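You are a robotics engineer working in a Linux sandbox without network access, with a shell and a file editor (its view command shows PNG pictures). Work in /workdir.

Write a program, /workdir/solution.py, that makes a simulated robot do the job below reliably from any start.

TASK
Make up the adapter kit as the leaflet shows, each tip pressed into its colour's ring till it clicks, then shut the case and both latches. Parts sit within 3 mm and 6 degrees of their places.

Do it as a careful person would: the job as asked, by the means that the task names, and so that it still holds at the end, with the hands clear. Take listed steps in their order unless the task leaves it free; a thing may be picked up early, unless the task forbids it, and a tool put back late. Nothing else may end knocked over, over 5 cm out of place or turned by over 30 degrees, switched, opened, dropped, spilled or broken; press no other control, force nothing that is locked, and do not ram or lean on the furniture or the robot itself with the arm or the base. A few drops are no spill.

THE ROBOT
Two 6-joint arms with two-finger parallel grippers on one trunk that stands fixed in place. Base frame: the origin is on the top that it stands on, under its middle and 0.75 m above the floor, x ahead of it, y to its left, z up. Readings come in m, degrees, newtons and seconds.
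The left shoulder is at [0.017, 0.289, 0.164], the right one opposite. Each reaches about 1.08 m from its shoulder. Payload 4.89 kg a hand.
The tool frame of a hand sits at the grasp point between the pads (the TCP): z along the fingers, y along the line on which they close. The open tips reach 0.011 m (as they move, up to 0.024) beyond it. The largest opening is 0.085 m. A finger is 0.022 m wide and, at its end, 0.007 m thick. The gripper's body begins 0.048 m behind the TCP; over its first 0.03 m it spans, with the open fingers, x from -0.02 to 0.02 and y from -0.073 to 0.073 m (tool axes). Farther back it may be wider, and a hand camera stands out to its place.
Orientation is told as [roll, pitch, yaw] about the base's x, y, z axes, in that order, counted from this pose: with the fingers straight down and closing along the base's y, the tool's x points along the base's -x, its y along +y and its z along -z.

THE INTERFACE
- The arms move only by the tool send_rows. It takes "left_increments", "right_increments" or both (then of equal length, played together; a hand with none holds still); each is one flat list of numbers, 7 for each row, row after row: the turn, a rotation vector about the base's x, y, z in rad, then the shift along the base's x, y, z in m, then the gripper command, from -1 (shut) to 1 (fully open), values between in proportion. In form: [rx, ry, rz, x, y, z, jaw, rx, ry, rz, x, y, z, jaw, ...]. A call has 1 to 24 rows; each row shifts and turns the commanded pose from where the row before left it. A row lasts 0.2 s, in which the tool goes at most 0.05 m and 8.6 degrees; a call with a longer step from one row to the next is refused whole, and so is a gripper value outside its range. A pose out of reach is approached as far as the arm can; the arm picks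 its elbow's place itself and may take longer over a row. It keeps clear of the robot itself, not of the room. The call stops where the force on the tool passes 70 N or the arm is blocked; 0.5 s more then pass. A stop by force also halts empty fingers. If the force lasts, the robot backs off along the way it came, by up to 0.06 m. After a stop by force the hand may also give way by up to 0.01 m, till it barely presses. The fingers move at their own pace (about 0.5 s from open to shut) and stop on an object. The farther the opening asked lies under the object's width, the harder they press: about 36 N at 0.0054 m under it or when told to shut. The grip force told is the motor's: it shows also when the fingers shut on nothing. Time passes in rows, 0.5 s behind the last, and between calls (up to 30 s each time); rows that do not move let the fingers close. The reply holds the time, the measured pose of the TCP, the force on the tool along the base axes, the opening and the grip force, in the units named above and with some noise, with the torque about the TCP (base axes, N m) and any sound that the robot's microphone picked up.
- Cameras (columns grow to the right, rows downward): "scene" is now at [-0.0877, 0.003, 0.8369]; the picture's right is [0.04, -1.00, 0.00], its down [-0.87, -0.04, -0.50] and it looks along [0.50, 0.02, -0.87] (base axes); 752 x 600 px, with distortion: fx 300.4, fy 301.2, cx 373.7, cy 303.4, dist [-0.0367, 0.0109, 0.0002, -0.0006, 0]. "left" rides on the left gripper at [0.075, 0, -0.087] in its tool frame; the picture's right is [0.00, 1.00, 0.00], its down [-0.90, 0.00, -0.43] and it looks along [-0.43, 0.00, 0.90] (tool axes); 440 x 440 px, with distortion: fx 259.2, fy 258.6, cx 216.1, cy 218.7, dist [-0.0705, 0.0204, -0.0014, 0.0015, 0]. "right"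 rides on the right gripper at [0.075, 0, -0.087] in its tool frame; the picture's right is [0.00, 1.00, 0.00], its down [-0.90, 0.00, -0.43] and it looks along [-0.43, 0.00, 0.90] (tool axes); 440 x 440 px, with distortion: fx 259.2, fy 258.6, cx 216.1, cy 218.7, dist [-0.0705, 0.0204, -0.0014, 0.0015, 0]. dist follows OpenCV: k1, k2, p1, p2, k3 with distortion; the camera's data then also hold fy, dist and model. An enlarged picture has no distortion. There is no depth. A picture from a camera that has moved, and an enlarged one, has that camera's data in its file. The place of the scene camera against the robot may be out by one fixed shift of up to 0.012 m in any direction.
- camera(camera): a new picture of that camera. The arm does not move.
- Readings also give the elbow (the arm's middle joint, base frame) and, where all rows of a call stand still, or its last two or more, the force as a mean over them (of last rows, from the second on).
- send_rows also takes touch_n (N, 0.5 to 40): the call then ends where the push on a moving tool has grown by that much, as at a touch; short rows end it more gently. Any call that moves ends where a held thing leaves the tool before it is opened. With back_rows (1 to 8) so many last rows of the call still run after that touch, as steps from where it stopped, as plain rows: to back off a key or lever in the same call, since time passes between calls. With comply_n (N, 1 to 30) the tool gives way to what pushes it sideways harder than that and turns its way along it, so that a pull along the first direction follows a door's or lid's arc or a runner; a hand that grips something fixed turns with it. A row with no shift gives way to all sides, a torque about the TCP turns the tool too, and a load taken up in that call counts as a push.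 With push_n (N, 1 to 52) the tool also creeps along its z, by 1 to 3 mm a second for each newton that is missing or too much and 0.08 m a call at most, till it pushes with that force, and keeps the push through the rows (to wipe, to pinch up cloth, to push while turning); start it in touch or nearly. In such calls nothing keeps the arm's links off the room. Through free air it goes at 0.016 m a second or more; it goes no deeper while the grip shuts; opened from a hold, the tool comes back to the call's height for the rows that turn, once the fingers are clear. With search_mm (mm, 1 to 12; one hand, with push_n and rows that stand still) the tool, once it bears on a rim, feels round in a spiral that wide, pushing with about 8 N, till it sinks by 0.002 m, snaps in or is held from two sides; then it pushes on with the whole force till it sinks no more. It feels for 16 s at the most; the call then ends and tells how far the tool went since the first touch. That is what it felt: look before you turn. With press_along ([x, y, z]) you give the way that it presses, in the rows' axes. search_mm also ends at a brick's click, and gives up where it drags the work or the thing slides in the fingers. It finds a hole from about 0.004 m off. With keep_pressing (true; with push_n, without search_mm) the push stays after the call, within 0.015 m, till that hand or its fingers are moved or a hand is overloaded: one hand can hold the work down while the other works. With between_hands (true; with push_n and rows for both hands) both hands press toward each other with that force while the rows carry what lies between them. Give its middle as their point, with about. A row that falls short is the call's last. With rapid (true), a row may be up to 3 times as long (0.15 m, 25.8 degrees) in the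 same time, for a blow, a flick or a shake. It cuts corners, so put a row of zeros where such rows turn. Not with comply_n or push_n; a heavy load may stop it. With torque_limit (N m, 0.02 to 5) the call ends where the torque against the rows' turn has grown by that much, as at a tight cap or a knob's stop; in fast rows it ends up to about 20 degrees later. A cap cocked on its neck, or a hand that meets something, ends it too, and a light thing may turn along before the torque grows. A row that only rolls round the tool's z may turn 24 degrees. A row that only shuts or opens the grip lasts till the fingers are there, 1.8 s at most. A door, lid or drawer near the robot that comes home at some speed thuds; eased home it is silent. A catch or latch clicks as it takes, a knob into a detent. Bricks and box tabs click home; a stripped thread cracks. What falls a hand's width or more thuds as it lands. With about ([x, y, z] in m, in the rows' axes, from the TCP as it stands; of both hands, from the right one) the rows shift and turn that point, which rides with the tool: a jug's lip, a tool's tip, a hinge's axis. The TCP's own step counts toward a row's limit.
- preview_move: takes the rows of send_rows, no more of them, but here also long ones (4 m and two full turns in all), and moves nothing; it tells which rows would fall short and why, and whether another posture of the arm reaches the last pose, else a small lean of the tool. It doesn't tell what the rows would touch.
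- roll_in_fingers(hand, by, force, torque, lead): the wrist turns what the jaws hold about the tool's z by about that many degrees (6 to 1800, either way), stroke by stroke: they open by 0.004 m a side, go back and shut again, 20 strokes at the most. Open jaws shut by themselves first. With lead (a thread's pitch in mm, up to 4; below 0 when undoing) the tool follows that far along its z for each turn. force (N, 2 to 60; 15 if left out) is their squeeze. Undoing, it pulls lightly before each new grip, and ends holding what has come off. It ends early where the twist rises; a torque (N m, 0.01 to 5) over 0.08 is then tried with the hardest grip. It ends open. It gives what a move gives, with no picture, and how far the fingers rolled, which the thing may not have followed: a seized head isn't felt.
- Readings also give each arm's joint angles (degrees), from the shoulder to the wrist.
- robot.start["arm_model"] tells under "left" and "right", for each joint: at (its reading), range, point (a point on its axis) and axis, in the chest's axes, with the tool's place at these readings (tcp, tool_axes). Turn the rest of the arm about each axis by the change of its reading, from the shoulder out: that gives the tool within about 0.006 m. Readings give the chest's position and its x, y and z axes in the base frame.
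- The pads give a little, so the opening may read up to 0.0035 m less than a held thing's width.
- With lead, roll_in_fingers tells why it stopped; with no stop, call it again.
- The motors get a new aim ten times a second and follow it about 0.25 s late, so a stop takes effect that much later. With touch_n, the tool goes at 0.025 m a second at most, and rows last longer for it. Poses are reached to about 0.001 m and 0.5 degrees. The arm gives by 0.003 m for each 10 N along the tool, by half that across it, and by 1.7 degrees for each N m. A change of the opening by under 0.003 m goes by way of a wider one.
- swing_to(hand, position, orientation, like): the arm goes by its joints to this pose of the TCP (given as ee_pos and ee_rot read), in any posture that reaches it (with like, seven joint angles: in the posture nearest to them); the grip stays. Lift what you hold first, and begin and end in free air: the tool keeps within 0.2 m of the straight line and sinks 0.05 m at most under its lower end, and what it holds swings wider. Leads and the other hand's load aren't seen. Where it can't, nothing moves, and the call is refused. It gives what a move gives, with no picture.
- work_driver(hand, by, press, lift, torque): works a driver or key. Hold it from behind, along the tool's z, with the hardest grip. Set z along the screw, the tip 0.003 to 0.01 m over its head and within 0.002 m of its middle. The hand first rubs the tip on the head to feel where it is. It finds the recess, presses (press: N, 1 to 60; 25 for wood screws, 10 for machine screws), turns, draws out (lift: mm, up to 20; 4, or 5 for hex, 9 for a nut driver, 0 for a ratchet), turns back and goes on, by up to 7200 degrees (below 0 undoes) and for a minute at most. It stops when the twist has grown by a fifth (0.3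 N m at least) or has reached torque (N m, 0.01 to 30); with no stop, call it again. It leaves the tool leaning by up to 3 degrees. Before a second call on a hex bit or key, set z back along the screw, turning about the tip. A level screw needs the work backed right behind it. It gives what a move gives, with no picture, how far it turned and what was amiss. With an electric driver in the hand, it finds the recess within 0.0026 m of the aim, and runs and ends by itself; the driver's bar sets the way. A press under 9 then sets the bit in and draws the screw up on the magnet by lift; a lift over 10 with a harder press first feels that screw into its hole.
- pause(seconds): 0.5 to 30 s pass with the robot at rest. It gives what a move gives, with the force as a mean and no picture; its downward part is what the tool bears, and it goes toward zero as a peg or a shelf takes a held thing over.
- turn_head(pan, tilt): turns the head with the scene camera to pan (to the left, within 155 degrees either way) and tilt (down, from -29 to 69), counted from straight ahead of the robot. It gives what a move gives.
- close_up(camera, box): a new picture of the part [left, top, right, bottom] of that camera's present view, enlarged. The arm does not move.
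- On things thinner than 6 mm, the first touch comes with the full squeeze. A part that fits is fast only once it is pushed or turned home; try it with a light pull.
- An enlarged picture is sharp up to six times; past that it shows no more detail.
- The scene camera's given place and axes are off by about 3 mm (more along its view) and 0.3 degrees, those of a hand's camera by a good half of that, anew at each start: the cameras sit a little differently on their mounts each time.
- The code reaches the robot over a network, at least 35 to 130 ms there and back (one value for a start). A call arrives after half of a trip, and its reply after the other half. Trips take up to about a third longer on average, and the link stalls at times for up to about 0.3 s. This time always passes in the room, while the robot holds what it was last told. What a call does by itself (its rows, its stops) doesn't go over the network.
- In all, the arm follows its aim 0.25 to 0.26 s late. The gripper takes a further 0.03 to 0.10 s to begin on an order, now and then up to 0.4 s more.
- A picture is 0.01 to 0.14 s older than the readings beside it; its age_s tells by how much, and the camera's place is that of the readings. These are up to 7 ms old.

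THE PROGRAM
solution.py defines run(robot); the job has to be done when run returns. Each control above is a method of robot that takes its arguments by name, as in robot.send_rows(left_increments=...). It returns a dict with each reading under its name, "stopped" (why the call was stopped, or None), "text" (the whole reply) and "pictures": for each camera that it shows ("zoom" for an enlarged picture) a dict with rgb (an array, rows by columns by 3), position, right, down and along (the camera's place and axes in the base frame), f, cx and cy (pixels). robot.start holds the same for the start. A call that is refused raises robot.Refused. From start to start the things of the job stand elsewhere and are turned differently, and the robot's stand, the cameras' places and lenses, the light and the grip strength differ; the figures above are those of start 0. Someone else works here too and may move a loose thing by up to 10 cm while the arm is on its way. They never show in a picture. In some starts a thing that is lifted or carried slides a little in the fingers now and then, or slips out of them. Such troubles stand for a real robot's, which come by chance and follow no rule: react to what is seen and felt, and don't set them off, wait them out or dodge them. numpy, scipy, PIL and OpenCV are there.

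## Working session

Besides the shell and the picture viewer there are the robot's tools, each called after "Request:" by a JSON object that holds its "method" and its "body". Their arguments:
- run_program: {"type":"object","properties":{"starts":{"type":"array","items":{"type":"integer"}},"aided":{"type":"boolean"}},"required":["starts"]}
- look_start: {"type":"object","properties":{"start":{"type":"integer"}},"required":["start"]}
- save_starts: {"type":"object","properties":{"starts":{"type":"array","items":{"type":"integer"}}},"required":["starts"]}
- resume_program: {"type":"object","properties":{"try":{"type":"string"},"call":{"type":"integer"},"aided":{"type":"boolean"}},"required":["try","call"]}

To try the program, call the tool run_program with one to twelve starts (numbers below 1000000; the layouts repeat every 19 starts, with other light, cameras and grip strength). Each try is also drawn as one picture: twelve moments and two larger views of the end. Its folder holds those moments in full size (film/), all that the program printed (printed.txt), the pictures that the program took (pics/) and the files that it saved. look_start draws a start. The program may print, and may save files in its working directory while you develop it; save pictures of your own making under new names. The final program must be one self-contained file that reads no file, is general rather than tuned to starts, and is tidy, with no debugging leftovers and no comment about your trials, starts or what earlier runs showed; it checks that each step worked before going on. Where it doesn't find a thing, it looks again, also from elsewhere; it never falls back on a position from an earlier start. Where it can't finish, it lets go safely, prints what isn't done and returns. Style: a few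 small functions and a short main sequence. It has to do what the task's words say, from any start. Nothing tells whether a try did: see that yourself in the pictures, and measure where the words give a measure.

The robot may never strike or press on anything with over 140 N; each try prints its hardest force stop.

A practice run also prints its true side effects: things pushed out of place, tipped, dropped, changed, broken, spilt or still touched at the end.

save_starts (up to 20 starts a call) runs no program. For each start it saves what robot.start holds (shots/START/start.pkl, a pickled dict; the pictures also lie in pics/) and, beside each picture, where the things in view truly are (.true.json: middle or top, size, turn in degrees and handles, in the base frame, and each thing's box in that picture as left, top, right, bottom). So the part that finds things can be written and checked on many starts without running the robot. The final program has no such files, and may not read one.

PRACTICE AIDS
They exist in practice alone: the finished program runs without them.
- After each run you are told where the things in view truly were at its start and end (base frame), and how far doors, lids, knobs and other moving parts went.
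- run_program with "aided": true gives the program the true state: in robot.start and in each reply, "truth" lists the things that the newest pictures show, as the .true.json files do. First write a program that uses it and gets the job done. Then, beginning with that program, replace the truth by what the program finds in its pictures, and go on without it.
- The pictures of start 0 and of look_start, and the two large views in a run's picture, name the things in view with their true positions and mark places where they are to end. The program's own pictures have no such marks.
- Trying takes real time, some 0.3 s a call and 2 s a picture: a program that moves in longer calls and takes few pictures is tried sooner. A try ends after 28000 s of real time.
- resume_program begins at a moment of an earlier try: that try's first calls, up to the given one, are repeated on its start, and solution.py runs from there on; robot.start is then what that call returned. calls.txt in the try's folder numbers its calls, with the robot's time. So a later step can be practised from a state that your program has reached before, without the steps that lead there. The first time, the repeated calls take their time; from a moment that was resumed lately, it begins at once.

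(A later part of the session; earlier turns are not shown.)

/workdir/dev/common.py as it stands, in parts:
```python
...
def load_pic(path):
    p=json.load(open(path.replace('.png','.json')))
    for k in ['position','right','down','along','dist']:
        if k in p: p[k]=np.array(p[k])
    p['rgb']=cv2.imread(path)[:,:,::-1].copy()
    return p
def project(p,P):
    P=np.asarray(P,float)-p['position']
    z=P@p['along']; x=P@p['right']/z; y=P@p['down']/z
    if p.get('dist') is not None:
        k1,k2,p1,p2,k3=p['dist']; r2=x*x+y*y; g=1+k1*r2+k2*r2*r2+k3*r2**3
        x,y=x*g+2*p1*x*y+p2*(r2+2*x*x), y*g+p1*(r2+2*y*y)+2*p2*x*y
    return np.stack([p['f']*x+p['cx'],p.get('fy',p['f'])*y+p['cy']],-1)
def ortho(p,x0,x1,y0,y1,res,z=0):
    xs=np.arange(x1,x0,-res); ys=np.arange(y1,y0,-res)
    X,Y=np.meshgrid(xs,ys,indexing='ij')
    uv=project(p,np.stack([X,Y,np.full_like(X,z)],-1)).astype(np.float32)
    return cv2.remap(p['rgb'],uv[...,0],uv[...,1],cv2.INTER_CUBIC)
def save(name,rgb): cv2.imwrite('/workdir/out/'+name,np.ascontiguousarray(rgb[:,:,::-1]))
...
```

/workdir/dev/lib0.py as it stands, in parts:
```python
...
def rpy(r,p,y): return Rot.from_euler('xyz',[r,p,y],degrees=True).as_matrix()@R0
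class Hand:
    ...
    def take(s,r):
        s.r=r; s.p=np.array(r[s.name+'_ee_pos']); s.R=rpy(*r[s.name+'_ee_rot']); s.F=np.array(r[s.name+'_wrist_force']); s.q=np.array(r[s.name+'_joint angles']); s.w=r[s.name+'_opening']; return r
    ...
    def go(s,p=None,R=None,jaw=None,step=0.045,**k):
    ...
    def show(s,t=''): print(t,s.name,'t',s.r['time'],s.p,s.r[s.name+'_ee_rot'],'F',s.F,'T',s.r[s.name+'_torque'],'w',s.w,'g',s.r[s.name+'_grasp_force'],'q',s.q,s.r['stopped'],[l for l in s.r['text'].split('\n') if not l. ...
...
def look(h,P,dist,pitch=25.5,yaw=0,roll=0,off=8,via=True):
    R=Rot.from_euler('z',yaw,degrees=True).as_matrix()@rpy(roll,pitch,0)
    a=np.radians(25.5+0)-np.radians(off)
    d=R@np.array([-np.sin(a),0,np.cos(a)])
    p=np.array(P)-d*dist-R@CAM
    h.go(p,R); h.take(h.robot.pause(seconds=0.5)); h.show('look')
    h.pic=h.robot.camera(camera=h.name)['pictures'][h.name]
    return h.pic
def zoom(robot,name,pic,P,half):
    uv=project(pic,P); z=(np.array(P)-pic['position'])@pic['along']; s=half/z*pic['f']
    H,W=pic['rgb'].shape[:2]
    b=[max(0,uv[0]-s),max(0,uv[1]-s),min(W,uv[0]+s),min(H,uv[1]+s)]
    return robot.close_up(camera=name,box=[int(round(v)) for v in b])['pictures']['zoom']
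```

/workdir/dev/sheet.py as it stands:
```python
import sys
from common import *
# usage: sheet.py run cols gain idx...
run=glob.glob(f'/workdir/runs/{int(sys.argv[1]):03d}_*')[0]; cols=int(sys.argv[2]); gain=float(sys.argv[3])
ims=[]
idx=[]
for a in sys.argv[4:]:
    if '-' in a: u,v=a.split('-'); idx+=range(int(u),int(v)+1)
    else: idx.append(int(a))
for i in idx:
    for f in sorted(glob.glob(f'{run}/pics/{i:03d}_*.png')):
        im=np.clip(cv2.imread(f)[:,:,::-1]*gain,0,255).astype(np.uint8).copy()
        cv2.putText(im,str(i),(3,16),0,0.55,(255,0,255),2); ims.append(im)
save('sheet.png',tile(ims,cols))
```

View /workdir/out/sheet.png

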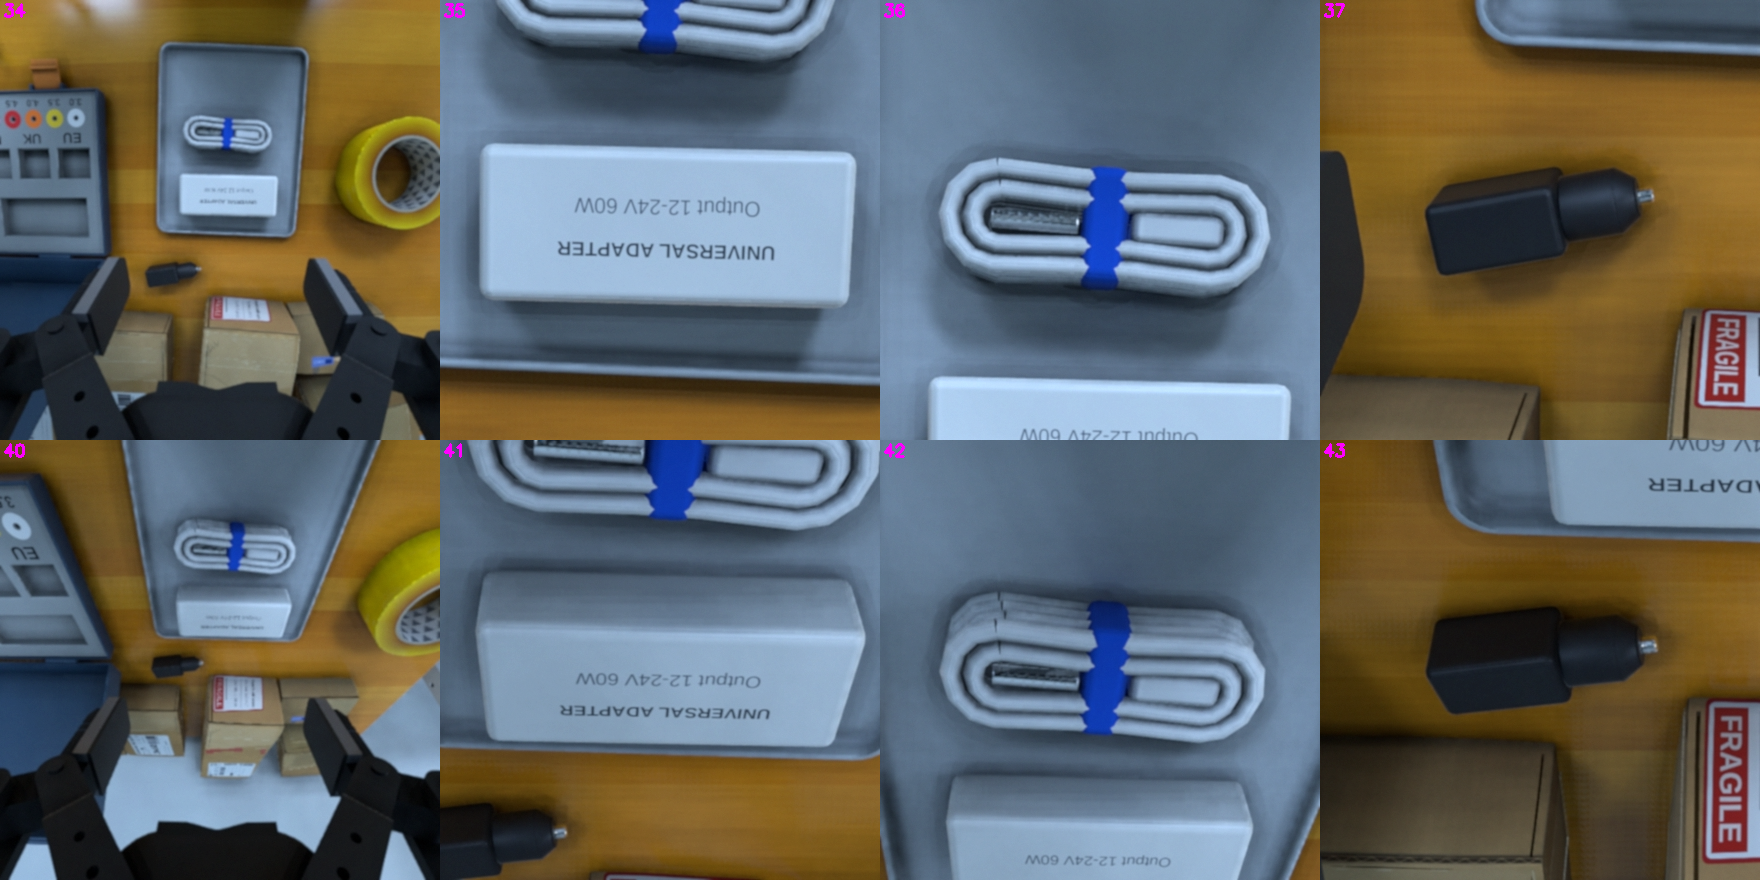

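View /workdir/out/o.png

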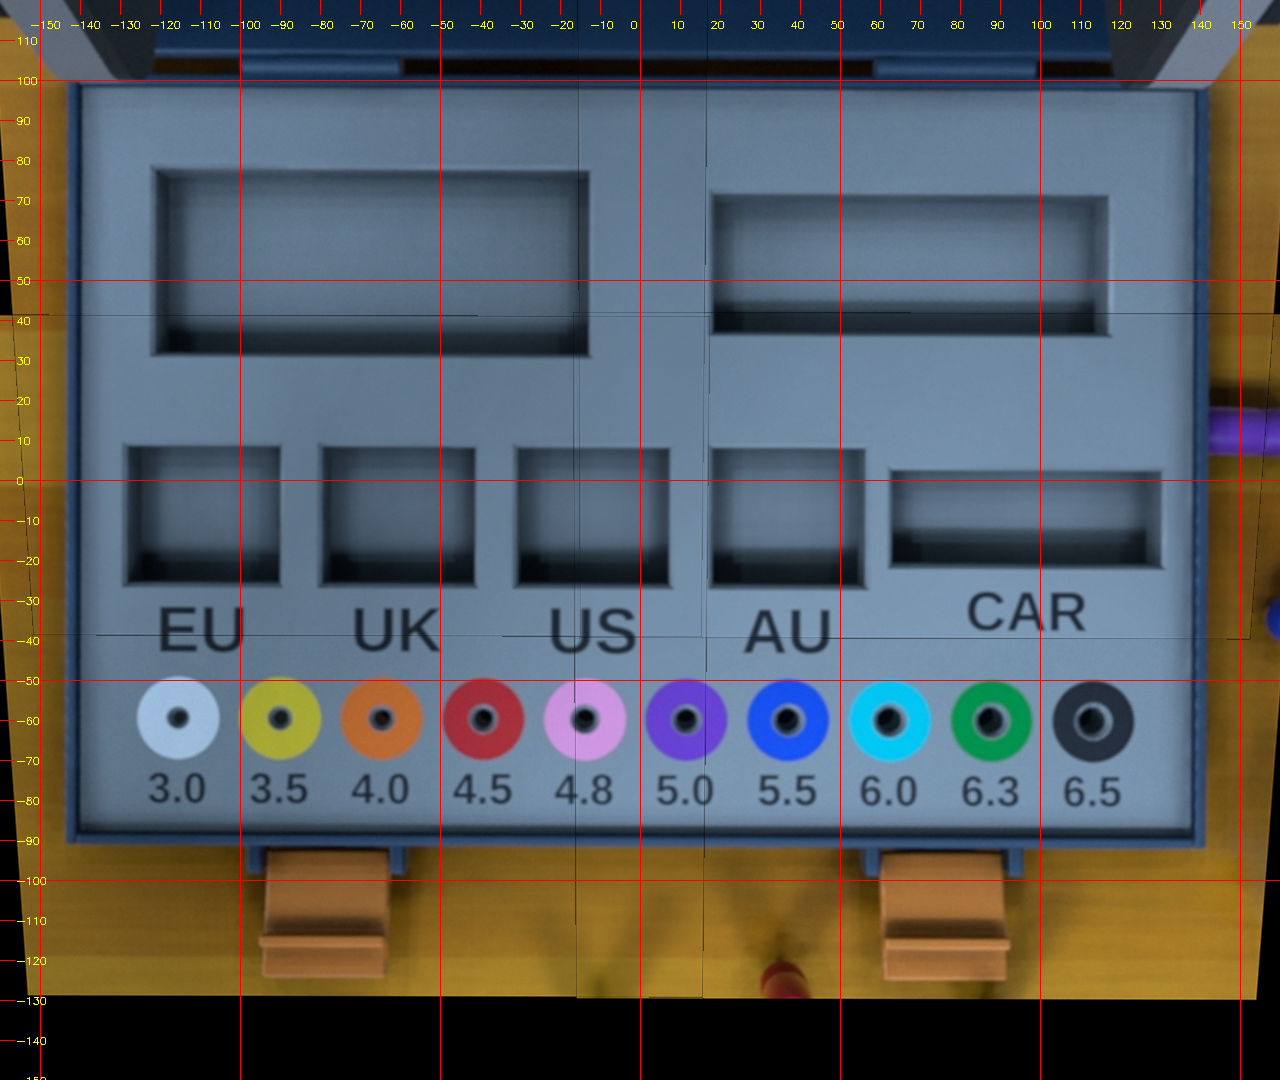

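```bash
cd /workdir/dev; cat > ba.py <<'E'
from common import *
from scipy.optimize import least_squares
from scipy.spatial.transform import Rotation as Rot
from scipy import ndimage as ni
def W(X,Y,z): return np.array([0.355+Y,0.05-X,z])
obs=[]
for i in [6,9,10,13,15,16,21,27,34,40]:
    p=load_pic(glob.glob(f'../runs/007_start6/pics/{i:03d}_*.png')[0])
    for k in range(10):
        c=W(-0.1155+k*0.0254,-0.060,0.019); 
        ok=True
        for it in range(3):
            o=ortho(p,c[0]-0.0125,c[0]+0.0125,c[1]-0.0125,c[1]+0.0125,0.00025,z=0.019).astype(float)[:100,:100]
            if (o.sum(2)==0).any(): ok=False;break
            yy,xx=np.mgrid[:100,:100]; r=np.hypot(yy-50,xx-50)*.25
            fg=np.median(o[(r>5.5)&(r<8.5)],0); bg=np.median(o[(r>11.5)&(r<12.5)],0)
            a=np.clip((o-bg)@(fg-bg)/np.sum((fg-bg)**2),0,1); a[r<7]=1; a[r>12.4]=0
            a=np.clip((a-.2)/.6,0,1)
            c=c+[-((a*yy).sum()/a.sum()-50)*.00025,-((a*xx).sum()/a.sum()-50)*.00025,0]
        rad=np.sqrt(a.sum()/np.pi)*.25
        if ok and abs(rad-10.3)<0.8: obs.append((i,k,p,project(p,c)))
print(len(obs))
def fix(p,x):
    A=np.stack([p['right'],p['down'],p['along']],1); q=dict(p)
    q['position']=p['position']+A@x[:3]; B=A@Rot.from_rotvec(x[3:6]).as_matrix()
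    q['right'],q['down'],q['along']=B.T; return q
def res(x):
    r=[]
    for i,k,p,uv in obs:
        s=(k-4.5)*x[9]; P=[x[6]-s*np.sin(x[10]),x[7]-s*np.cos(x[10]),x[8]]
        r+=list((project(fix(p,x),P)-uv)/p['f']*np.linalg.norm(P-p['position'])*1000)
    return np.r_[r,x[:3]*50,x[3:6]*30]
s=least_squares(res,[0]*6+[0.295,0.05,0.019,0.0255,0],loss='soft_l1',f_scale=0.2)
print(s.x[:3]*1000,np.degrees(s.x[3:6]),s.x[6:]); r=s.fun[:-6].reshape(-1,2)
for i in sorted(set(o[0] for o in obs)): m=[o[0]==i for o in obs]; print(i,sum(m),r[m].mean(0).round(2),r[m].std(0).round(2))
np.save('cal7.npy',s.x)
E
python3 ba.py
```

```text
59
[-0.21535716 -0.62016837 -2.54348347] [ 0.02204595  0.05896919 -0.22523955] [2.92620188e-01 5.07176868e-02 1.72670288e-02 2.59804044e-02
 2.68689074e-04]
6 10 [0.25 0.16] [0.09 0.05]
9 5 [-0.11 -0.19] [0.03 0.02]
10 5 [-0.19 -0.24] [0.02 0.02]
13 10 [-0.    0.08] [0.07 0.11]
15 2 [-0.3  -0.22] [0.05 0.02]
16 4 [-0.27 -0.11] [0.05 0.04]
21 10 [0.11 0.03] [0.04 0.09]
27 10 [-0.1   0.02] [0.11 0.14]
34 3 [ 0.26 -0.  ] [0.03 0.03]
```

```bash
cd /workdir/dev; cat >> ba.py <<'E'
def res2(x):
    r=[]
    for i,k,p,uv in obs:
        s=(k-4.5)*0.026; P=[x[6]-s*np.sin(x[10]),x[7]-s*np.cos(x[10]),x[8]]
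        r+=list((project(fix(p,x),P)+(x[11:13] if 'dist' in p else x[13:15])-uv)/p['f']*np.linalg.norm(P-p['position'])*1000)
    return np.r_[r,x[:3]*50,x[3:6]*30,x[9],x[11:]*0.3]
s=least_squares(res2,[0]*6+[0.295,0.05,0.019,0.0,0,0,0,0,0],loss='soft_l1',f_scale=0.2)
print(s.x[:3]*1000,np.degrees(s.x[3:6]),s.x[6:].round(4)); r=s.fun[:-11].reshape(-1,2)
for i in sorted(set(o[0] for o in obs)): m=[o[0]==i for o in obs]; print(i,sum(m),r[m].mean(0).round(2),r[m].std(0).round(2))
np.save('cal7.npy',s.x)
E
python3 ba.py | tail -12; cat ../runs/007_start6/pics/00[6789]*.json
```

```text
34 3 [ 0.26 -0.  ] [0.03 0.03]
[-0.54812967 -0.64947701 -2.69824371] [ 0.05520307  0.03136247 -0.2065122 ] [ 2.926e-01  5.050e-02  1.730e-02 -0.000e+00  1.000e-04 -3.888e-01
 -3.189e-01 -2.721e-01 -1.306e-01]
6 10 [0.03 0.01] [0.09 0.04]
9 5 [ 0.09 -0.01] [0.02 0.03]
10 5 [-0.02  0.02] [0.02 0.02]
13 10 [-0.08 -0.01] [0.06 0.07]
15 2 [-0.1  -0.05] [0.06 0.02]
16 4 [-0.08  0.01] [0.03 0.02]
21 10 [ 0.09 -0.01] [0.03 0.12]
27 10 [-0.09  0.04] [0.09 0.12]
34 3 [ 0.28 -0.06] [0.03 0.04]
{"position": [0.3533, 0.0515, 0.3497], "right": [0.0024, 1.0, -0.0001], "down": [0.9892, -0.0023, 0.1466], "along": [0.1466, -0.0005, -0.9892], "f": 259.2, "cx": 216.1, "cy": 218.7, "fy": 258.6, "dist": [-0.0705, 0.0204, -0.0014, 0.0015, 0], "model": "radial", "age_s": 0.028}{"position": [0.3533, 0.0515, 0.3497], "right": [0.0024, 1.0, -0.0001], "down": [0.9892, -0.0024, 0.1466], "along": [0.1466, -0.0005, -0.9892], "f": 840.7, "cx": 43.5, "cy": 223.3, "age_s": 0.025}{"position": [0.3533, 0.0515, 0.3497], "right": [0.0024, 1.0, -0.0001], "down": [0.9892, -0.0024, 0.1466], "along": [0.1466, -0.0005, -0.9892], "f": 838.0, "cx": 404.2, "cy": 223.4, "age_s": 0.035}{"position": [0.3533, 0.0515, 0.3497], "right": [0.0024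, 1.0, -0.0], "down": [0.9892, -0.0023, 0.1466], "along": [0.1466, -0.0004, -0.9892], "f": 797.1, "cx": 44.5, "cy": 453.6, "age_s": 0.024}
```

```bash
cd /workdir/dev; sed -i "s/return np.stack(\[p\['f'\]\*x+p\['cx'\],p.get('fy',p\['f'\])\*y+p\['cy'\]\],-1)/return np.stack([p['f']*x+p['cx'],p.get('fy',p['f'])*y+p['cy']],-1)-0.5/" common.py; cat >> common.py <<'E'
from scipy.spatial.transform import Rotation as Rot
def fix(p,x):
    A=np.stack([p['right'],p['down'],p['along']],1); q=dict(p)
    q['position']=p['position']+A@x[:3]; B=A@Rot.from_rotvec(x[3:6]).as_matrix()
    q['right'],q['down'],q['along']=B.T; return q
def runpic(r,i): return load_pic(glob.glob(f'/workdir/runs/{r:03d}_*/pics/{i:03d}_*.png')[0])
def plane(p,o,ex,ey,x0,x1,y0,y1,res,gain=1.5,grid=10,lines=True):
    "view on plane o+X ex+Y ey (mm) with a grid"
    xs=np.arange(x0,x1,res); ys=np.arange(y1,y0,-res); X,Y=np.meshgrid(xs,ys)
    P=np.array(o)+X[...,None]*np.array(ex)/1000+Y[...,None]*np.array(ey)/1000
    uv=project(p,P).astype(np.float32)
    im=cv2.remap(p['rgb'],uv[...,0],uv[...,1],cv2.INTER_CUBIC)
    if not grid: return im
    im=np.clip(im*gain,0,255).astype(np.uint8).copy()
    for k in range(int(np.ceil(x0/grid))*grid,int(x1),grid):
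        u=int(round((k-x0)/res)); im[::(6 if lines else 9999),u:u+1]=(255,0,0); cv2.putText(im,str(k),(u-8,10),0,0.35,(255,255,0),1)
    for k in range(int(np.ceil(y0/grid))*grid,int(y1),grid):
        v=int(round((y1-k)/res)); im[v:v+1,::(6 if lines else 9999)]=(255,0,0); cv2.putText(im,str(k),(1,v+4),0,0.35,(255,255,0),1)
    return im
E
python3 -c "
from common import *
from scipy import ndimage as ni
x=np.load('cal7.npy'); o=np.array([x[6],x[7],x[8]]); ex=[0,-1,0]; ey=[1,0,0]
def edges(i,a,b,z=0.0173,thr=4):
    p=fix(runpic(7,i),x); oo=o.copy(); oo[2]=z
    if a[1]==b[1]: im=plane(p,oo,ex,ey,a[0],b[0],a[1]-3,a[1]+3,0.1,grid=0).astype(float).mean((0,2)); t=np.arange(a[0],b[0],0.1)
    else: im=plane(p,oo,ex,ey,a[0]-3,a[0]+3,a[1],b[1],0.1,grid=0).astype(float).mean((1,2))[::-1]; t=np.arange(a[1],b[1],0.1)+.1
    g=ni.gaussian_filter1d(im,3,order=1)*10
    k=[j for j in range(1,len(g)-1) if abs(g[j])>thr and abs(g[j])>=abs(g[j-1]) and abs(g[j])>abs(g[j+1])]
    print(i,a,b,z,[(round(float(t[j]),1),int(g[j])) for j in k])
edges(7,(-150,115),(10,115)); edges(8,(0,115),(150,115)); edges(7,(-70,80),(-70,170)); edges(8,(70,80),(70,170))
edges(9,(-150,52),(10,52)); edges(10,(0,52),(150,52)); edges(9,(-60,30),(-60,80)); edges(10,(100,32),(100,80));edges(10,(40,30),(40,80))
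edges(9,(-150,20),(-130,20),0.022);edges(10,(130,20),(150,20),0.022);edges(9,(-120,-45),(-120,-22),0.022);edges(7,(-40,150),(-40,180),0.022)
def tri(obs):
    A=0;b=0
    for i,u,v in obs:
        p=fix(runpic(7,i),x); 
        if 'dist' in p:
            K=np.array([[p['f'],0,p['cx']-.5],[0,p['fy'],p['cy']-.5],[0,0,1]]); xn,yn=cv2.undistortPoints(np.array([[[u,v]]],float),K,p['dist'].astype(float))[0,0]
        else: xn,yn=(u+.5-p['cx'])/p['f'],(v+.5-p['cy'])/p['f']
        d=p['along']+xn*p['right']+yn*p['down']; d/=np.linalg.norm(d); M=np.eye(3)-np.outer(d,d); A=A+M; b=b+M@p['position']
    P=np.linalg.solve(A,b); return np.round([(o[1]-P[1])*1000,(P[0]-o[0])*1000,P[2]*1000],1)
print('latch tip corners',tri([(9,205,13),(14,150,148),(22,135,306)]),tri([(9,286,13),(14,347,150),(22,126,153)]))
print('latch rib',tri([(9,206,37),(14,137,220),(22,194,319)]),tri([(9,287,37),(14,331,220),(22,192,162)]))
print('latch root',tri([(9,202,97),(14,103,324),(22,318,286)]))
print('lug top outer',tri([(9,292,87),(14,306,314),(22,298,99)]))
print('lid rim corner',tri([(28,287,227),(27,265,222)]),tri([(28,421,186),(27,311,258)]))
print('plug', tri([(37,327,196),(43,331,207)]),tri([(37,106,205),(43,107,216)]),tri([(37,120,274),(43,128,272)]),tri([(37,245,254),(43,250,258)]),tri([(37,232,189),(43,237,203)]))
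print('brick', tri([(35,43,146),(41,37,190)]),tri([(35,413,156),(41,423,193)]),tri([(35,43,297),(41,52,298)]))
"

```

```text
7 (-150, 115) (10, 115) 0.0173 [(-146.3, 7), (-145.2, -6), (-143.5, -20), (-142.1, 37), (-139.3, 5), (-137.6, 4), (-124.6, -16), (-123.2, -26), (-119.7, 7), (-115.3, 9), (-17.6, -7), (-15.8, -5), (-12.4, 38), (-11.0, -5)]
8 (0, 115) (150, 115) 0.0173 [(18.7, -24), (21.9, 5), (23.2, 5), (24.5, 7), (112.5, -4), (113.5, -5), (114.6, -6), (116.9, 4), (120.3, 31), (121.8, -8), (137.3, -4), (139.4, -5), (142.0, -28), (143.1, 13), (146.3, -5)]
7 (-70, 80) (-70, 170) 0.0173 [(92.7, -30), (98.9, 11), (100.8, 9), (133.4, -5), (136.5, -4), (137.9, -6), (140.4, 27), (159.6, -4), (161.1, -25), (162.1, 5), (163.0, -9), (165.4, 14), (167.3, -13), (169.7, 9)]
8 (70, 80) (70, 170) 0.0173 [(98.5, -45), (104.8, 10), (107.4, 16), (127.9, -5), (132.3, -6), (134.6, 27), (161.1, -26), (162.2, 6), (163.1, -7), (165.5, 12), (167.3, -12), (169.7, 7)]
9 (-150, 52) (10, 52) 0.0173 [(-146.2, 14), (-145.0, -10), (-143.4, -17), (-142.1, 34), (-140.1, 5), (-139.0, 4), (-131.6, -18), (-130.1, -24), (-126.5, 8), (-124.1, 4), (-121.8, 7), (-96.6, -4), (-93.6, -4), (-92.6, -4), (-91.1, 36), (-89.9, -4), (-81.6, -12), (-80.3, -27), (-78.1, 8), (-73.5, 6), (-46.7, -4), (-44.2, -6), (-41.2, 32), (-30.5, -24), (-26.4, 5), (-24.8, 6), (-24.6, 6), (3.0, -6), (4.7, -6), (8.3, 35)]
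10 (0, 52) (150, 52) 0.0173 [(2.8, -6), (4.9, -6), (8.3, 32), (18.6, -27), (23.0, 7), (24.6, 7), (52.2, -6), (53.5, -6), (58.3, 34), (64.7, -31), (68.3, 6), (70.6, 5), (127.4, -6), (128.2, -6), (130.5, 5), (132.4, 5), (134.1, 31), (135.7, -7), (137.4, -4), (139.8, -4), (141.9, -30), (143.1, 16), (146.1, -11)]
9 (-60, 30) (-60, 80) 0.0173 [(33.6, -25), (34.9, -27), (40.3, 9), (43.1, 10), (45.0, 4), (64.1, -6), (69.7, 27)]
10 (100, 32) (100, 80) 0.0173 [(32.8, 24), (39.1, -41), (45.8, 8), (49.4, 16), (58.6, -5), (62.7, -4), (64.2, 21)]
10 (40, 30) (40, 80) 0.0173 [(33.6, -36), (34.5, -33), (40.4, 8), (44.1, 17), (64.0, -5), (68.4, -4), (69.7, 38), (71.0, -5)]
9 (-150, 20) (-130, 20) 0.022 [(-144.2, 11), (-143.0, -9), (-141.4, -19), (-140.0, 35), (-138.1, 5)]
10 (130, 20) (150, 20) 0.022 [(136.9, -6), (139.9, -36), (141.1, 19), (142.2, -4), (144.0, -6)]
9 (-120, -45) (-120, -22) 0.022 [(-36.0, -4), (-31.5, 5), (-28.7, -18), (-27.4, 18), (-25.5, 12), (-23.4, 5)]
7 (-40, 150) (-40, 180) 0.022 [(159.7, -31), (160.8, 7), (163.2, -18), (167.3, 20), (169.7, -8)]
latch tip corners [-64.1 -67.3  14.2] [-96.4 -67.3  13.4]
latch rib [-64.1 -57.2  17.3] [-96.7 -57.3  16. ]
latch root [-65.  -36.2  10.7]
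lug top outer [-102.1  -40.     9.5]
lid rim corner [-360.2  135.9  265. ] [-360.2  135.9  265. ]
plug [-258.5  182.2   11.5] [-191.5  184.8   13.2] [-196.1  203.9   20. ] [-233.9  197.8   19. ] [-230.2  179.9   12. ]
brick [-240.3   66.3   32.1] [-347.7   68.9   29.3] [-239.6  110.5   30.1]
```

```bash
cd /workdir; cat dev/lib0.py > solution.py; cat >> solution.py <<'E'
def run(robot):
    R=Hand(robot,'right'); L=Hand(robot,'left')
    R.go([0.56,-0.46,0.38]); R.go([0.36,-0.25,0.38])
    H=[[0.327,-0.268,0.035],[0.416,-0.181,0.041],[0.377,-0.331,0.034],[0.244,-0.261,0.037]]
    T=[[0.451,-0.327,0.006],[0.444,-0.389,0.017],[0.215,-0.211,0.006]]
    p=look(R,[0.34,-0.26,0.03],0.30,pitch=17)
    for P in H+T: zoom(robot,'right',p,P,0.04)
    p=look(R,[0.37,-0.26,0.03],0.28,pitch=-30,yaw=-90)
    for P in H+T: zoom(robot,'right',p,P,0.04)
    R.go([0.36,-0.25,0.3],rpy(0,0,0))
    p=look(R,[0.37,-0.26,0.03],0.28,pitch=-30,yaw=60)
    for P in H+T: zoom(robot,'right',p,P,0.04)
E
```

```text
(no output)
```

Request:
{"method": "run_program", "body": {"starts": [11], "aided": true}}

```text
start 11: the program ran to its end; ended at 19 s after 33 calls; force stops 0; side effects: none; picture: runs/008_start11/film.png
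truly, at the start (base frame, m): kit case middle [0.323, 0.059, 0.011], turned -96.0 degrees; white power brick middle [0.39, 0.334, 0.019], turned -106.0 degrees; tied white lead middle [0.323, 0.35, 0.016], turned -109.0 degrees; black car plug middle [0.245, 0.333, 0.016], turned 171.0 degrees; slant pin mains head middle [0.327, -0.268, 0.035], turned -111.0 degrees; round pin mains head middle [0.416, -0.181, 0.041], turned -139.0 degrees; flat pin mains head middle [0.377, -0.331, 0.034], turned -175.0 degrees; three pin mains head middle [0.244, -0.261, 0.037], turned -142.0 degrees; white barrel tip middle [0.215, -0.211, 0.006], turned 174.0 degrees; yellow barrel tip middle [0.444, -0.389, 0.017], turned 28.0 degrees; orange barrel tip middle [0.295, -0.119, 0.017], turned 78.0 degrees; red barrel tip middle [0.26, -0.383, 0.017], turned -87.0 degrees; pink barrel tip middle [0.225, -0.122, 0.017], turned 165.0 degrees; purple barrel tip middle [0.354, -0.402, 0.017], turned -46.0 degrees; blue barrel tip middle [0.451, -0.327, 0.006], turned 73.0 degrees; green barrel tip middle [0.347, -0.11, 0.006], turned 7.0 degrees
truly, at the end (base frame, m): kit case middle [0.323, 0.059, 0.011], turned -96.0 degrees; white power brick middle [0.39, 0.334, 0.019], turned -106.0 degrees; tied white lead middle [0.323, 0.35, 0.016], turned -109.0 degrees; black car plug middle [0.245, 0.333, 0.016], turned 171.0 degrees; slant pin mains head middle [0.327, -0.268, 0.035], turned -111.0 degrees; round pin mains head middle [0.416, -0.181, 0.041], turned -139.0 degrees; flat pin mains head middle [0.377, -0.331, 0.034], turned -175.0 degrees; three pin mains head middle [0.244, -0.261, 0.037], turned -142.0 degrees; white barrel tip middle [0.215, -0.211, 0.006],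 turned 174.0 degrees; yellow barrel tip middle [0.444, -0.389, 0.017], turned 28.0 degrees; orange barrel tip middle [0.295, -0.119, 0.017], turned 78.0 degrees; red barrel tip middle [0.26, -0.383, 0.017], turned -87.0 degrees; pink barrel tip middle [0.225, -0.122, 0.017], turned 165.0 degrees; purple barrel tip middle [0.354, -0.402, 0.017], turned -46.0 degrees; blue barrel tip middle [0.451, -0.327, 0.006], turned 73.0 degrees; teal barrel tip middle [0.199, -0.347, 0.006], turned -97.0 degrees
look right t 5.5 [ 0.3839 -0.2617  0.2279] [0.3, 16.8, 0.1] F [ 0.6  0.  -0.9] T [-0.01, -0.01, 0.01] w 0.0852 g 0.1 q [  3.3 -10.    0.  113.9  87.1  88.8   3.1] None []
look right t 10.7 [ 0.3702 -0.1618  0.1804] [0.0, -29.6, -90.0] F [-0.1  0.1  0.1] T [-0.02, -0.02, 0.0] w 0.0852 g 0.1 q [ 34.7   2.7   0.  112.4  97.3 113.9 128.5] None []
look right t 18.1 [ 0.3219 -0.3449  0.1804] [0.1, -29.8, 59.9] F [ 0.2 -0.5  0.5] T [0.0, -0.02, -0.01] w 0.0852 g 0.0 q [ -49.4  -52.3    0.   144.5   81.3   62.  -112. ] None []
```

```bash
cd /workdir/dev; python3 sheet.py 8 4 1.4 1-14 19-22 32-36; ls ../runs/008*/pics | grep png | tr '\n' ' '
```

```text
000_left.png 000_right.png 000_scene.png 006_right.png 007_zoom.png 008_zoom.png 009_zoom.png 010_zoom.png 011_zoom.png 012_zoom.png 013_zoom.png 017_right.png 018_zoom.png 019_zoom.png 020_zoom.png 021_zoom.png 022_zoom.png 023_zoom.png 024_zoom.png 029_right.png 030_zoom.png 031_zoom.png 032_zoom.png 033_zoom.png 034_zoom.png 035_zoom.png 036_zoom.png 
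```

View /workdir/out/sheet.png

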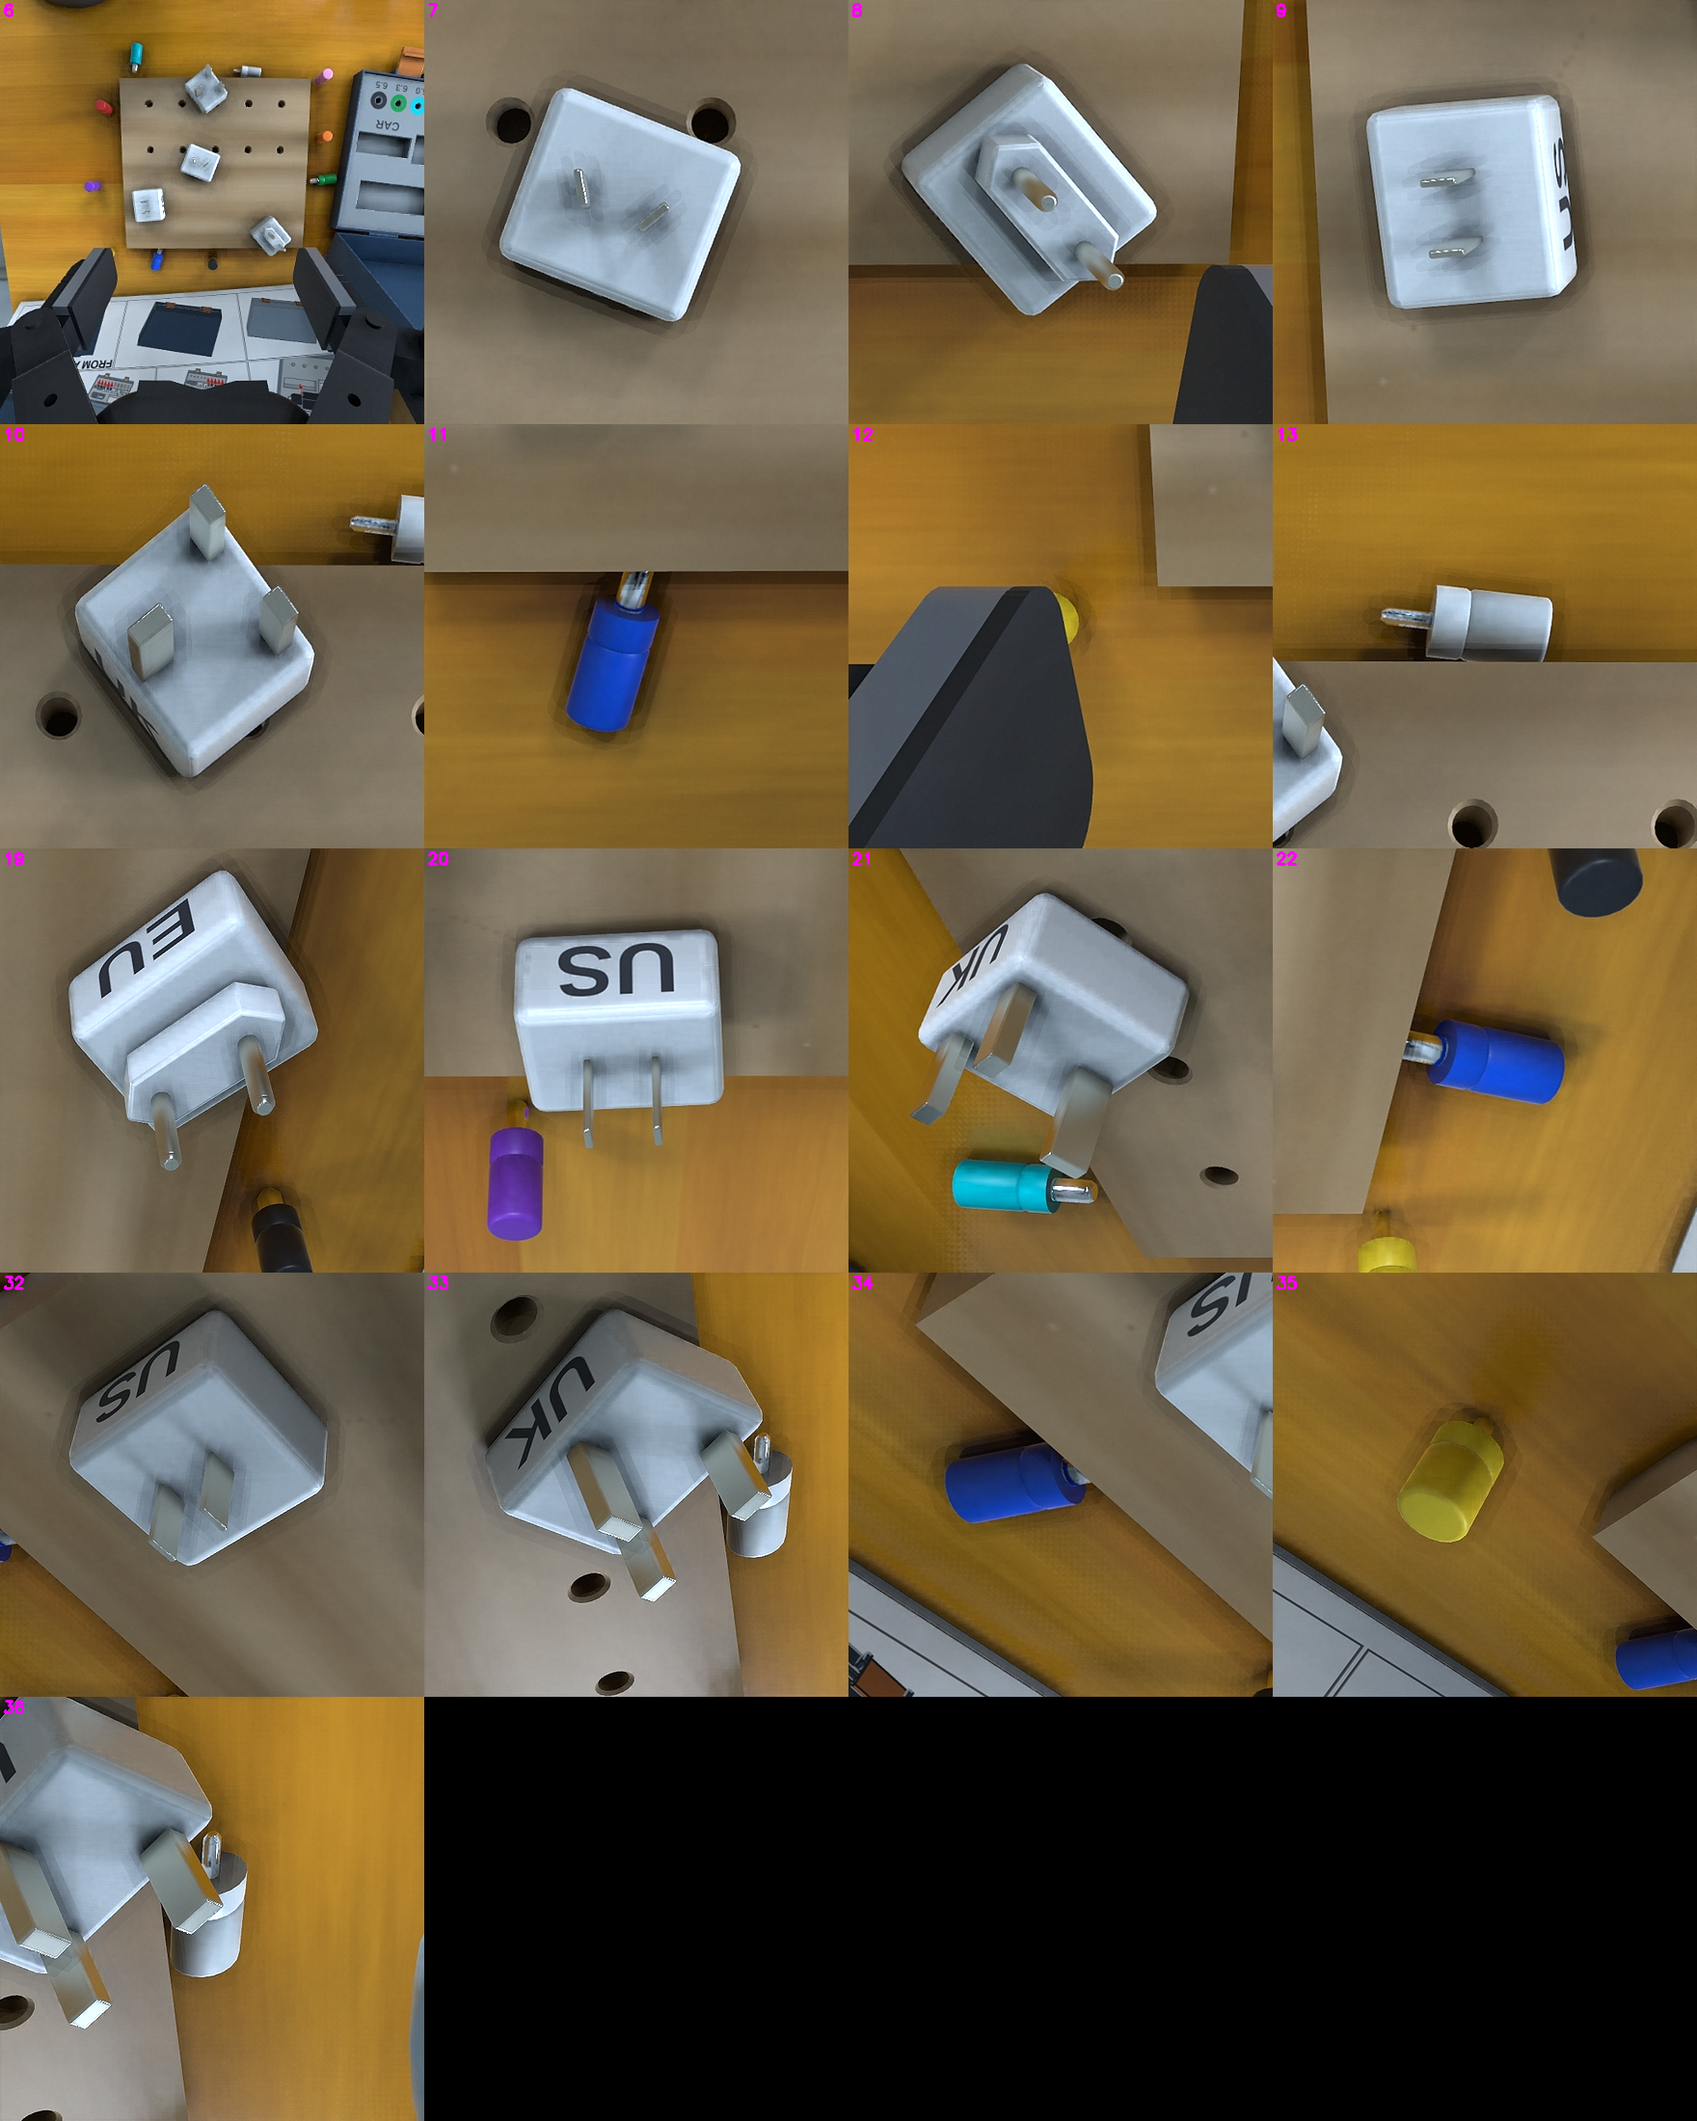

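```bash
cd /workdir
cat dev/lib0.py > solution.py; cat >> solution.py <<'E'
def lid(robot):
    r=robot.camera(camera='scene'); return [(t['name'],t.get('now'),t['centre']) for t in r['truth'] if 'lid' in t['name'] or 'latch' in t['name'] or t['name']=='kit case']
def run(robot):
    R=Hand(robot,'right'); L=Hand(robot,'left')
    L.go([0.47,0.0,0.32],jaw=-1)
    piv=np.array([0.409,0.1,0.022])
    def at(a,r,h):
        a=np.radians(a); return piv+r*np.array([-np.cos(a),0,np.sin(a)])+h*np.array([np.sin(a),0,np.cos(a)])
    L.go(at(108,0.18,0.075)+[0,0,0.12],rpy(0,0,0))
    L.go(at(108,0.18,0.075)+[0,0,0.024]); L.show()
    L.go(at(108,0.18,0.045)+[0,0,0.024],touch_n=2,step=0.005); L.show(); print(lid(robot))
    for a in [100,90,80,70,60,50]:
        L.go(at(a,0.18,0.055)+[0,0,0.024],step=0.005); L.show(a)
        L.go(at(a+4,0.18,0.055)+[0,0,0.024],step=0.005); L.take(robot.pause(seconds=1)); L.show(); print(lid(robot))
E
```

```text
(no output)
```

Request:
{"method": "run_program", "body": {"starts": [14], "aided": true}}

```text
start 14: the program ran to its end; ended at 37 s after 29 calls; force stops 0; side effects: none; picture: runs/009_start14/film.png
truly, at the start (base frame, m): kit case middle [0.305, 0.1, 0.011], turned -90.0 degrees; white power brick middle [0.358, 0.404, 0.019], turned -89.0 degrees; tied white lead middle [0.289, 0.4, 0.016], turned -92.0 degrees; black car plug middle [0.206, 0.283, 0.012], turned -11.0 degrees; slant pin mains head middle [0.256, -0.108, 0.035], turned -131.0 degrees; round pin mains head middle [0.151, -0.329, 0.03], turned -158.0 degrees; flat pin mains head middle [0.332, -0.304, 0.034], turned -75.0 degrees; three pin mains head middle [0.409, -0.219, 0.027], turned 178.0 degrees; yellow barrel tip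 middle [0.195, -0.07, 0.017], turned -114.0 degrees; orange barrel tip middle [0.158, -0.254, 0.017], turned 170.0 degrees; purple barrel tip middle [0.394, -0.302, 0.017], turned 37.0 degrees; blue barrel tip middle [0.205, -0.12, 0.023], turned -90.0 degrees; teal barrel tip middle [0.154, -0.057, 0.017], turned 100.0 degrees; green barrel tip middle [0.158, -0.021, 0.017], turned 154.0 degrees; black barrel tip middle [0.307, -0.361, 0.017], turned 15.0 degrees; kit case lid middle [0.471, 0.1, 0.109], turned to 108.0 degrees (shut 0.0, open 108.0)
truly, at the end (base frame, m): kit case middle [0.304, 0.1, 0.011], turned -90.0 degrees; white power brick middle [0.358, 0.404, 0.019], turned -89.0 degrees; tied white lead middle [0.289, 0.4, 0.016], turned -92.0 degrees; black car plug middle [0.206, 0.283, 0.012], turned -11.0 degrees; slant pin mains head middle [0.256, -0.108, 0.035], turned -131.0 degrees; round pin mains head middle [0.151, -0.329, 0.03], turned -158.0 degrees; flat pin mains head middle [0.332, -0.304, 0.034], turned -75.0 degrees; three pin mains head middle [0.409, -0.219, 0.027], turned 178.0 degrees; yellow barrel tip middle [0.195, -0.07, 0.017], turned -114.0 degrees; orange barrel tip middle [0.158, -0.254, 0.017], turned 170.0 degrees; purple barrel tip middle [0.394, -0.302, 0.017], turned 37.0 degrees; blue barrel tip middle [0.205, -0.12, 0.023], turned -90.0 degrees; teal barrel tip middle [0.154, -0.057, 0.017], turned 100.0 degrees; green barrel tip middle [0.158, -0.021, 0.017], turned 154.0 degrees; black barrel tip middle [0.307, -0.361, 0.017], turned 15.0 degrees; kit case lid middle [0.37, 0.1, 0.121], turned to 51.4 degrees (shut 0.0, open 108.0)
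truly, parts that move: kit case lid turns from 0 (shut) to 108 (open) degrees: 108 at the start, 51.4 to 108 on the way, 51.4 at the end
  90.2  21.5] None []
[('kit case', None, [0.304, 0.1, 0.011]), ('kit case lid', 99.4, [0.457, 0.1, 0.117])]
90 left t 12.5 [0.4642 0.0991 0.2264] [0.2, 0.0, 0.0] F [-0.5  0.8  0.2] T [0.01, -0.01, 0.01] w 0.0001 g 27.5 q [ 23.5   3.5   0.  104.3 107.7  90.2  23.4] None ["left joints allow a turn about the tool's z of: [190.0, -150.0]"]
 left t 15.2 [0.4767 0.0999 0.2211] [0.2, 0.1, 0.0] F [-0.3 -0.1  0.2] T [0.04, 0.01, 0.0] w 0.0001 g 27.2 q [ 22.8   5.    0.  103.4 108.3  90.2  22.8] None []
[('kit case', None, [0.304, 0.1, 0.011]), ('kit case lid', 90.6, [0.442, 0.1, 0.123])]
80 left t 18.0 [0.431  0.1009 0.2331] [0.2, 0.0, 0.0] F [-0.3  0.   0.7] T [0.0, -0.03, 0.0] w 0.0001 g 24.1 q [ 24.9  -0.5   0.  107.4 106.8  90.2  24.9] None ["left joints allow a turn about the tool's z of: [200.0, -150.0]"]
 left t 20.8 [0.4455 0.0992 0.2307] [0.2, 0.1, 0.0] F [ 0.8  0.3 -0.7] T [-0.01, -0.01, -0.01] w 0.0001 g 27.0 q [ 24.3   1.3   0.  105.9 107.   90.2  24.3] None []
[('kit case', None, [0.304, 0.1, 0.011]), ('kit case lid', 80.5, [0.424, 0.1, 0.127])]
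70 left t 23.5 [0.3992 0.1002 0.2336] [0.2, 0.0, 0.0] F [0.7 1.  0.6] T [-0.01, 0.0, 0.0] w 0.0001 g 23.9 q [ 26.7  -3.8   0.  110.5 106.5  90.2  26.7] None ["left joints allow a turn about the tool's z of: [200.0, -140.0]"]
 left t 26.3 [0.413  0.0999 0.2343] [0.2, 0.1, 0.0] F [ 0.1  0.4 -0.2] T [0.01, 0.03, 0.01] w 0.0001 g 27.5 q [ 26.   -2.4   0.  109.  106.4  90.2  25.9] None []
[('kit case', None, [0.304, 0.1, 0.011]), ('kit case lid', 70.8, [0.406, 0.1, 0.128])]
60 left t 29.0 [0.3674 0.1004 0.2296] [0.2, 0.0, 0.0] F [ 1.3 -0.3  0.2] T [-0.02, -0.03, -0.02] w 0.0001 g 24.2 q [ 28.7  -7.    0.  113.9 106.8  90.2  28.6] None ["left joints allow a turn about the tool's z of: [200.0, -140.0]"]
 left t 31.8 [0.3786 0.0995 0.2319] [0.2, 0.1, 0.0] F [ 0.   0.2 -0.1] T [0.01, 0.01, 0.02] w 0.0001 g 27.5 q [ 28.   -5.8   0.  112.5 106.5  90.2  27.9] None []
[('kit case', None, [0.304, 0.1, 0.011]), ('kit case lid', 61.2, [0.388, 0.1, 0.126])]
50 left t 34.3 [0.3353 0.1005 0.2192] [0.2, 0.0, 0.0] F [ 0.4  0.2 -0.1] T [0.02, -0.02, 0.01] w 0.0001 g 28.0 q [ 30.8  -9.8   0.  117.8 107.9  90.2  30.8] None ["left joints allow a turn about the tool's z of: [200.0, -140.0]"]
 left t 37.1 [0.3469 0.1    0.2239] [0.2, 0.1, 0.0] F [0.2 0.5 0.4] T [-0.01, -0.02, -0.03] w 0.0001 g 27.6 q [ 30.   -8.7   0.  116.2 107.4  90.2  30. ] None []
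[('kit case', None, [0.304, 0.1, 0.011]), ('kit case lid', 51.4, [0.37, 0.1, 0.121])]
```

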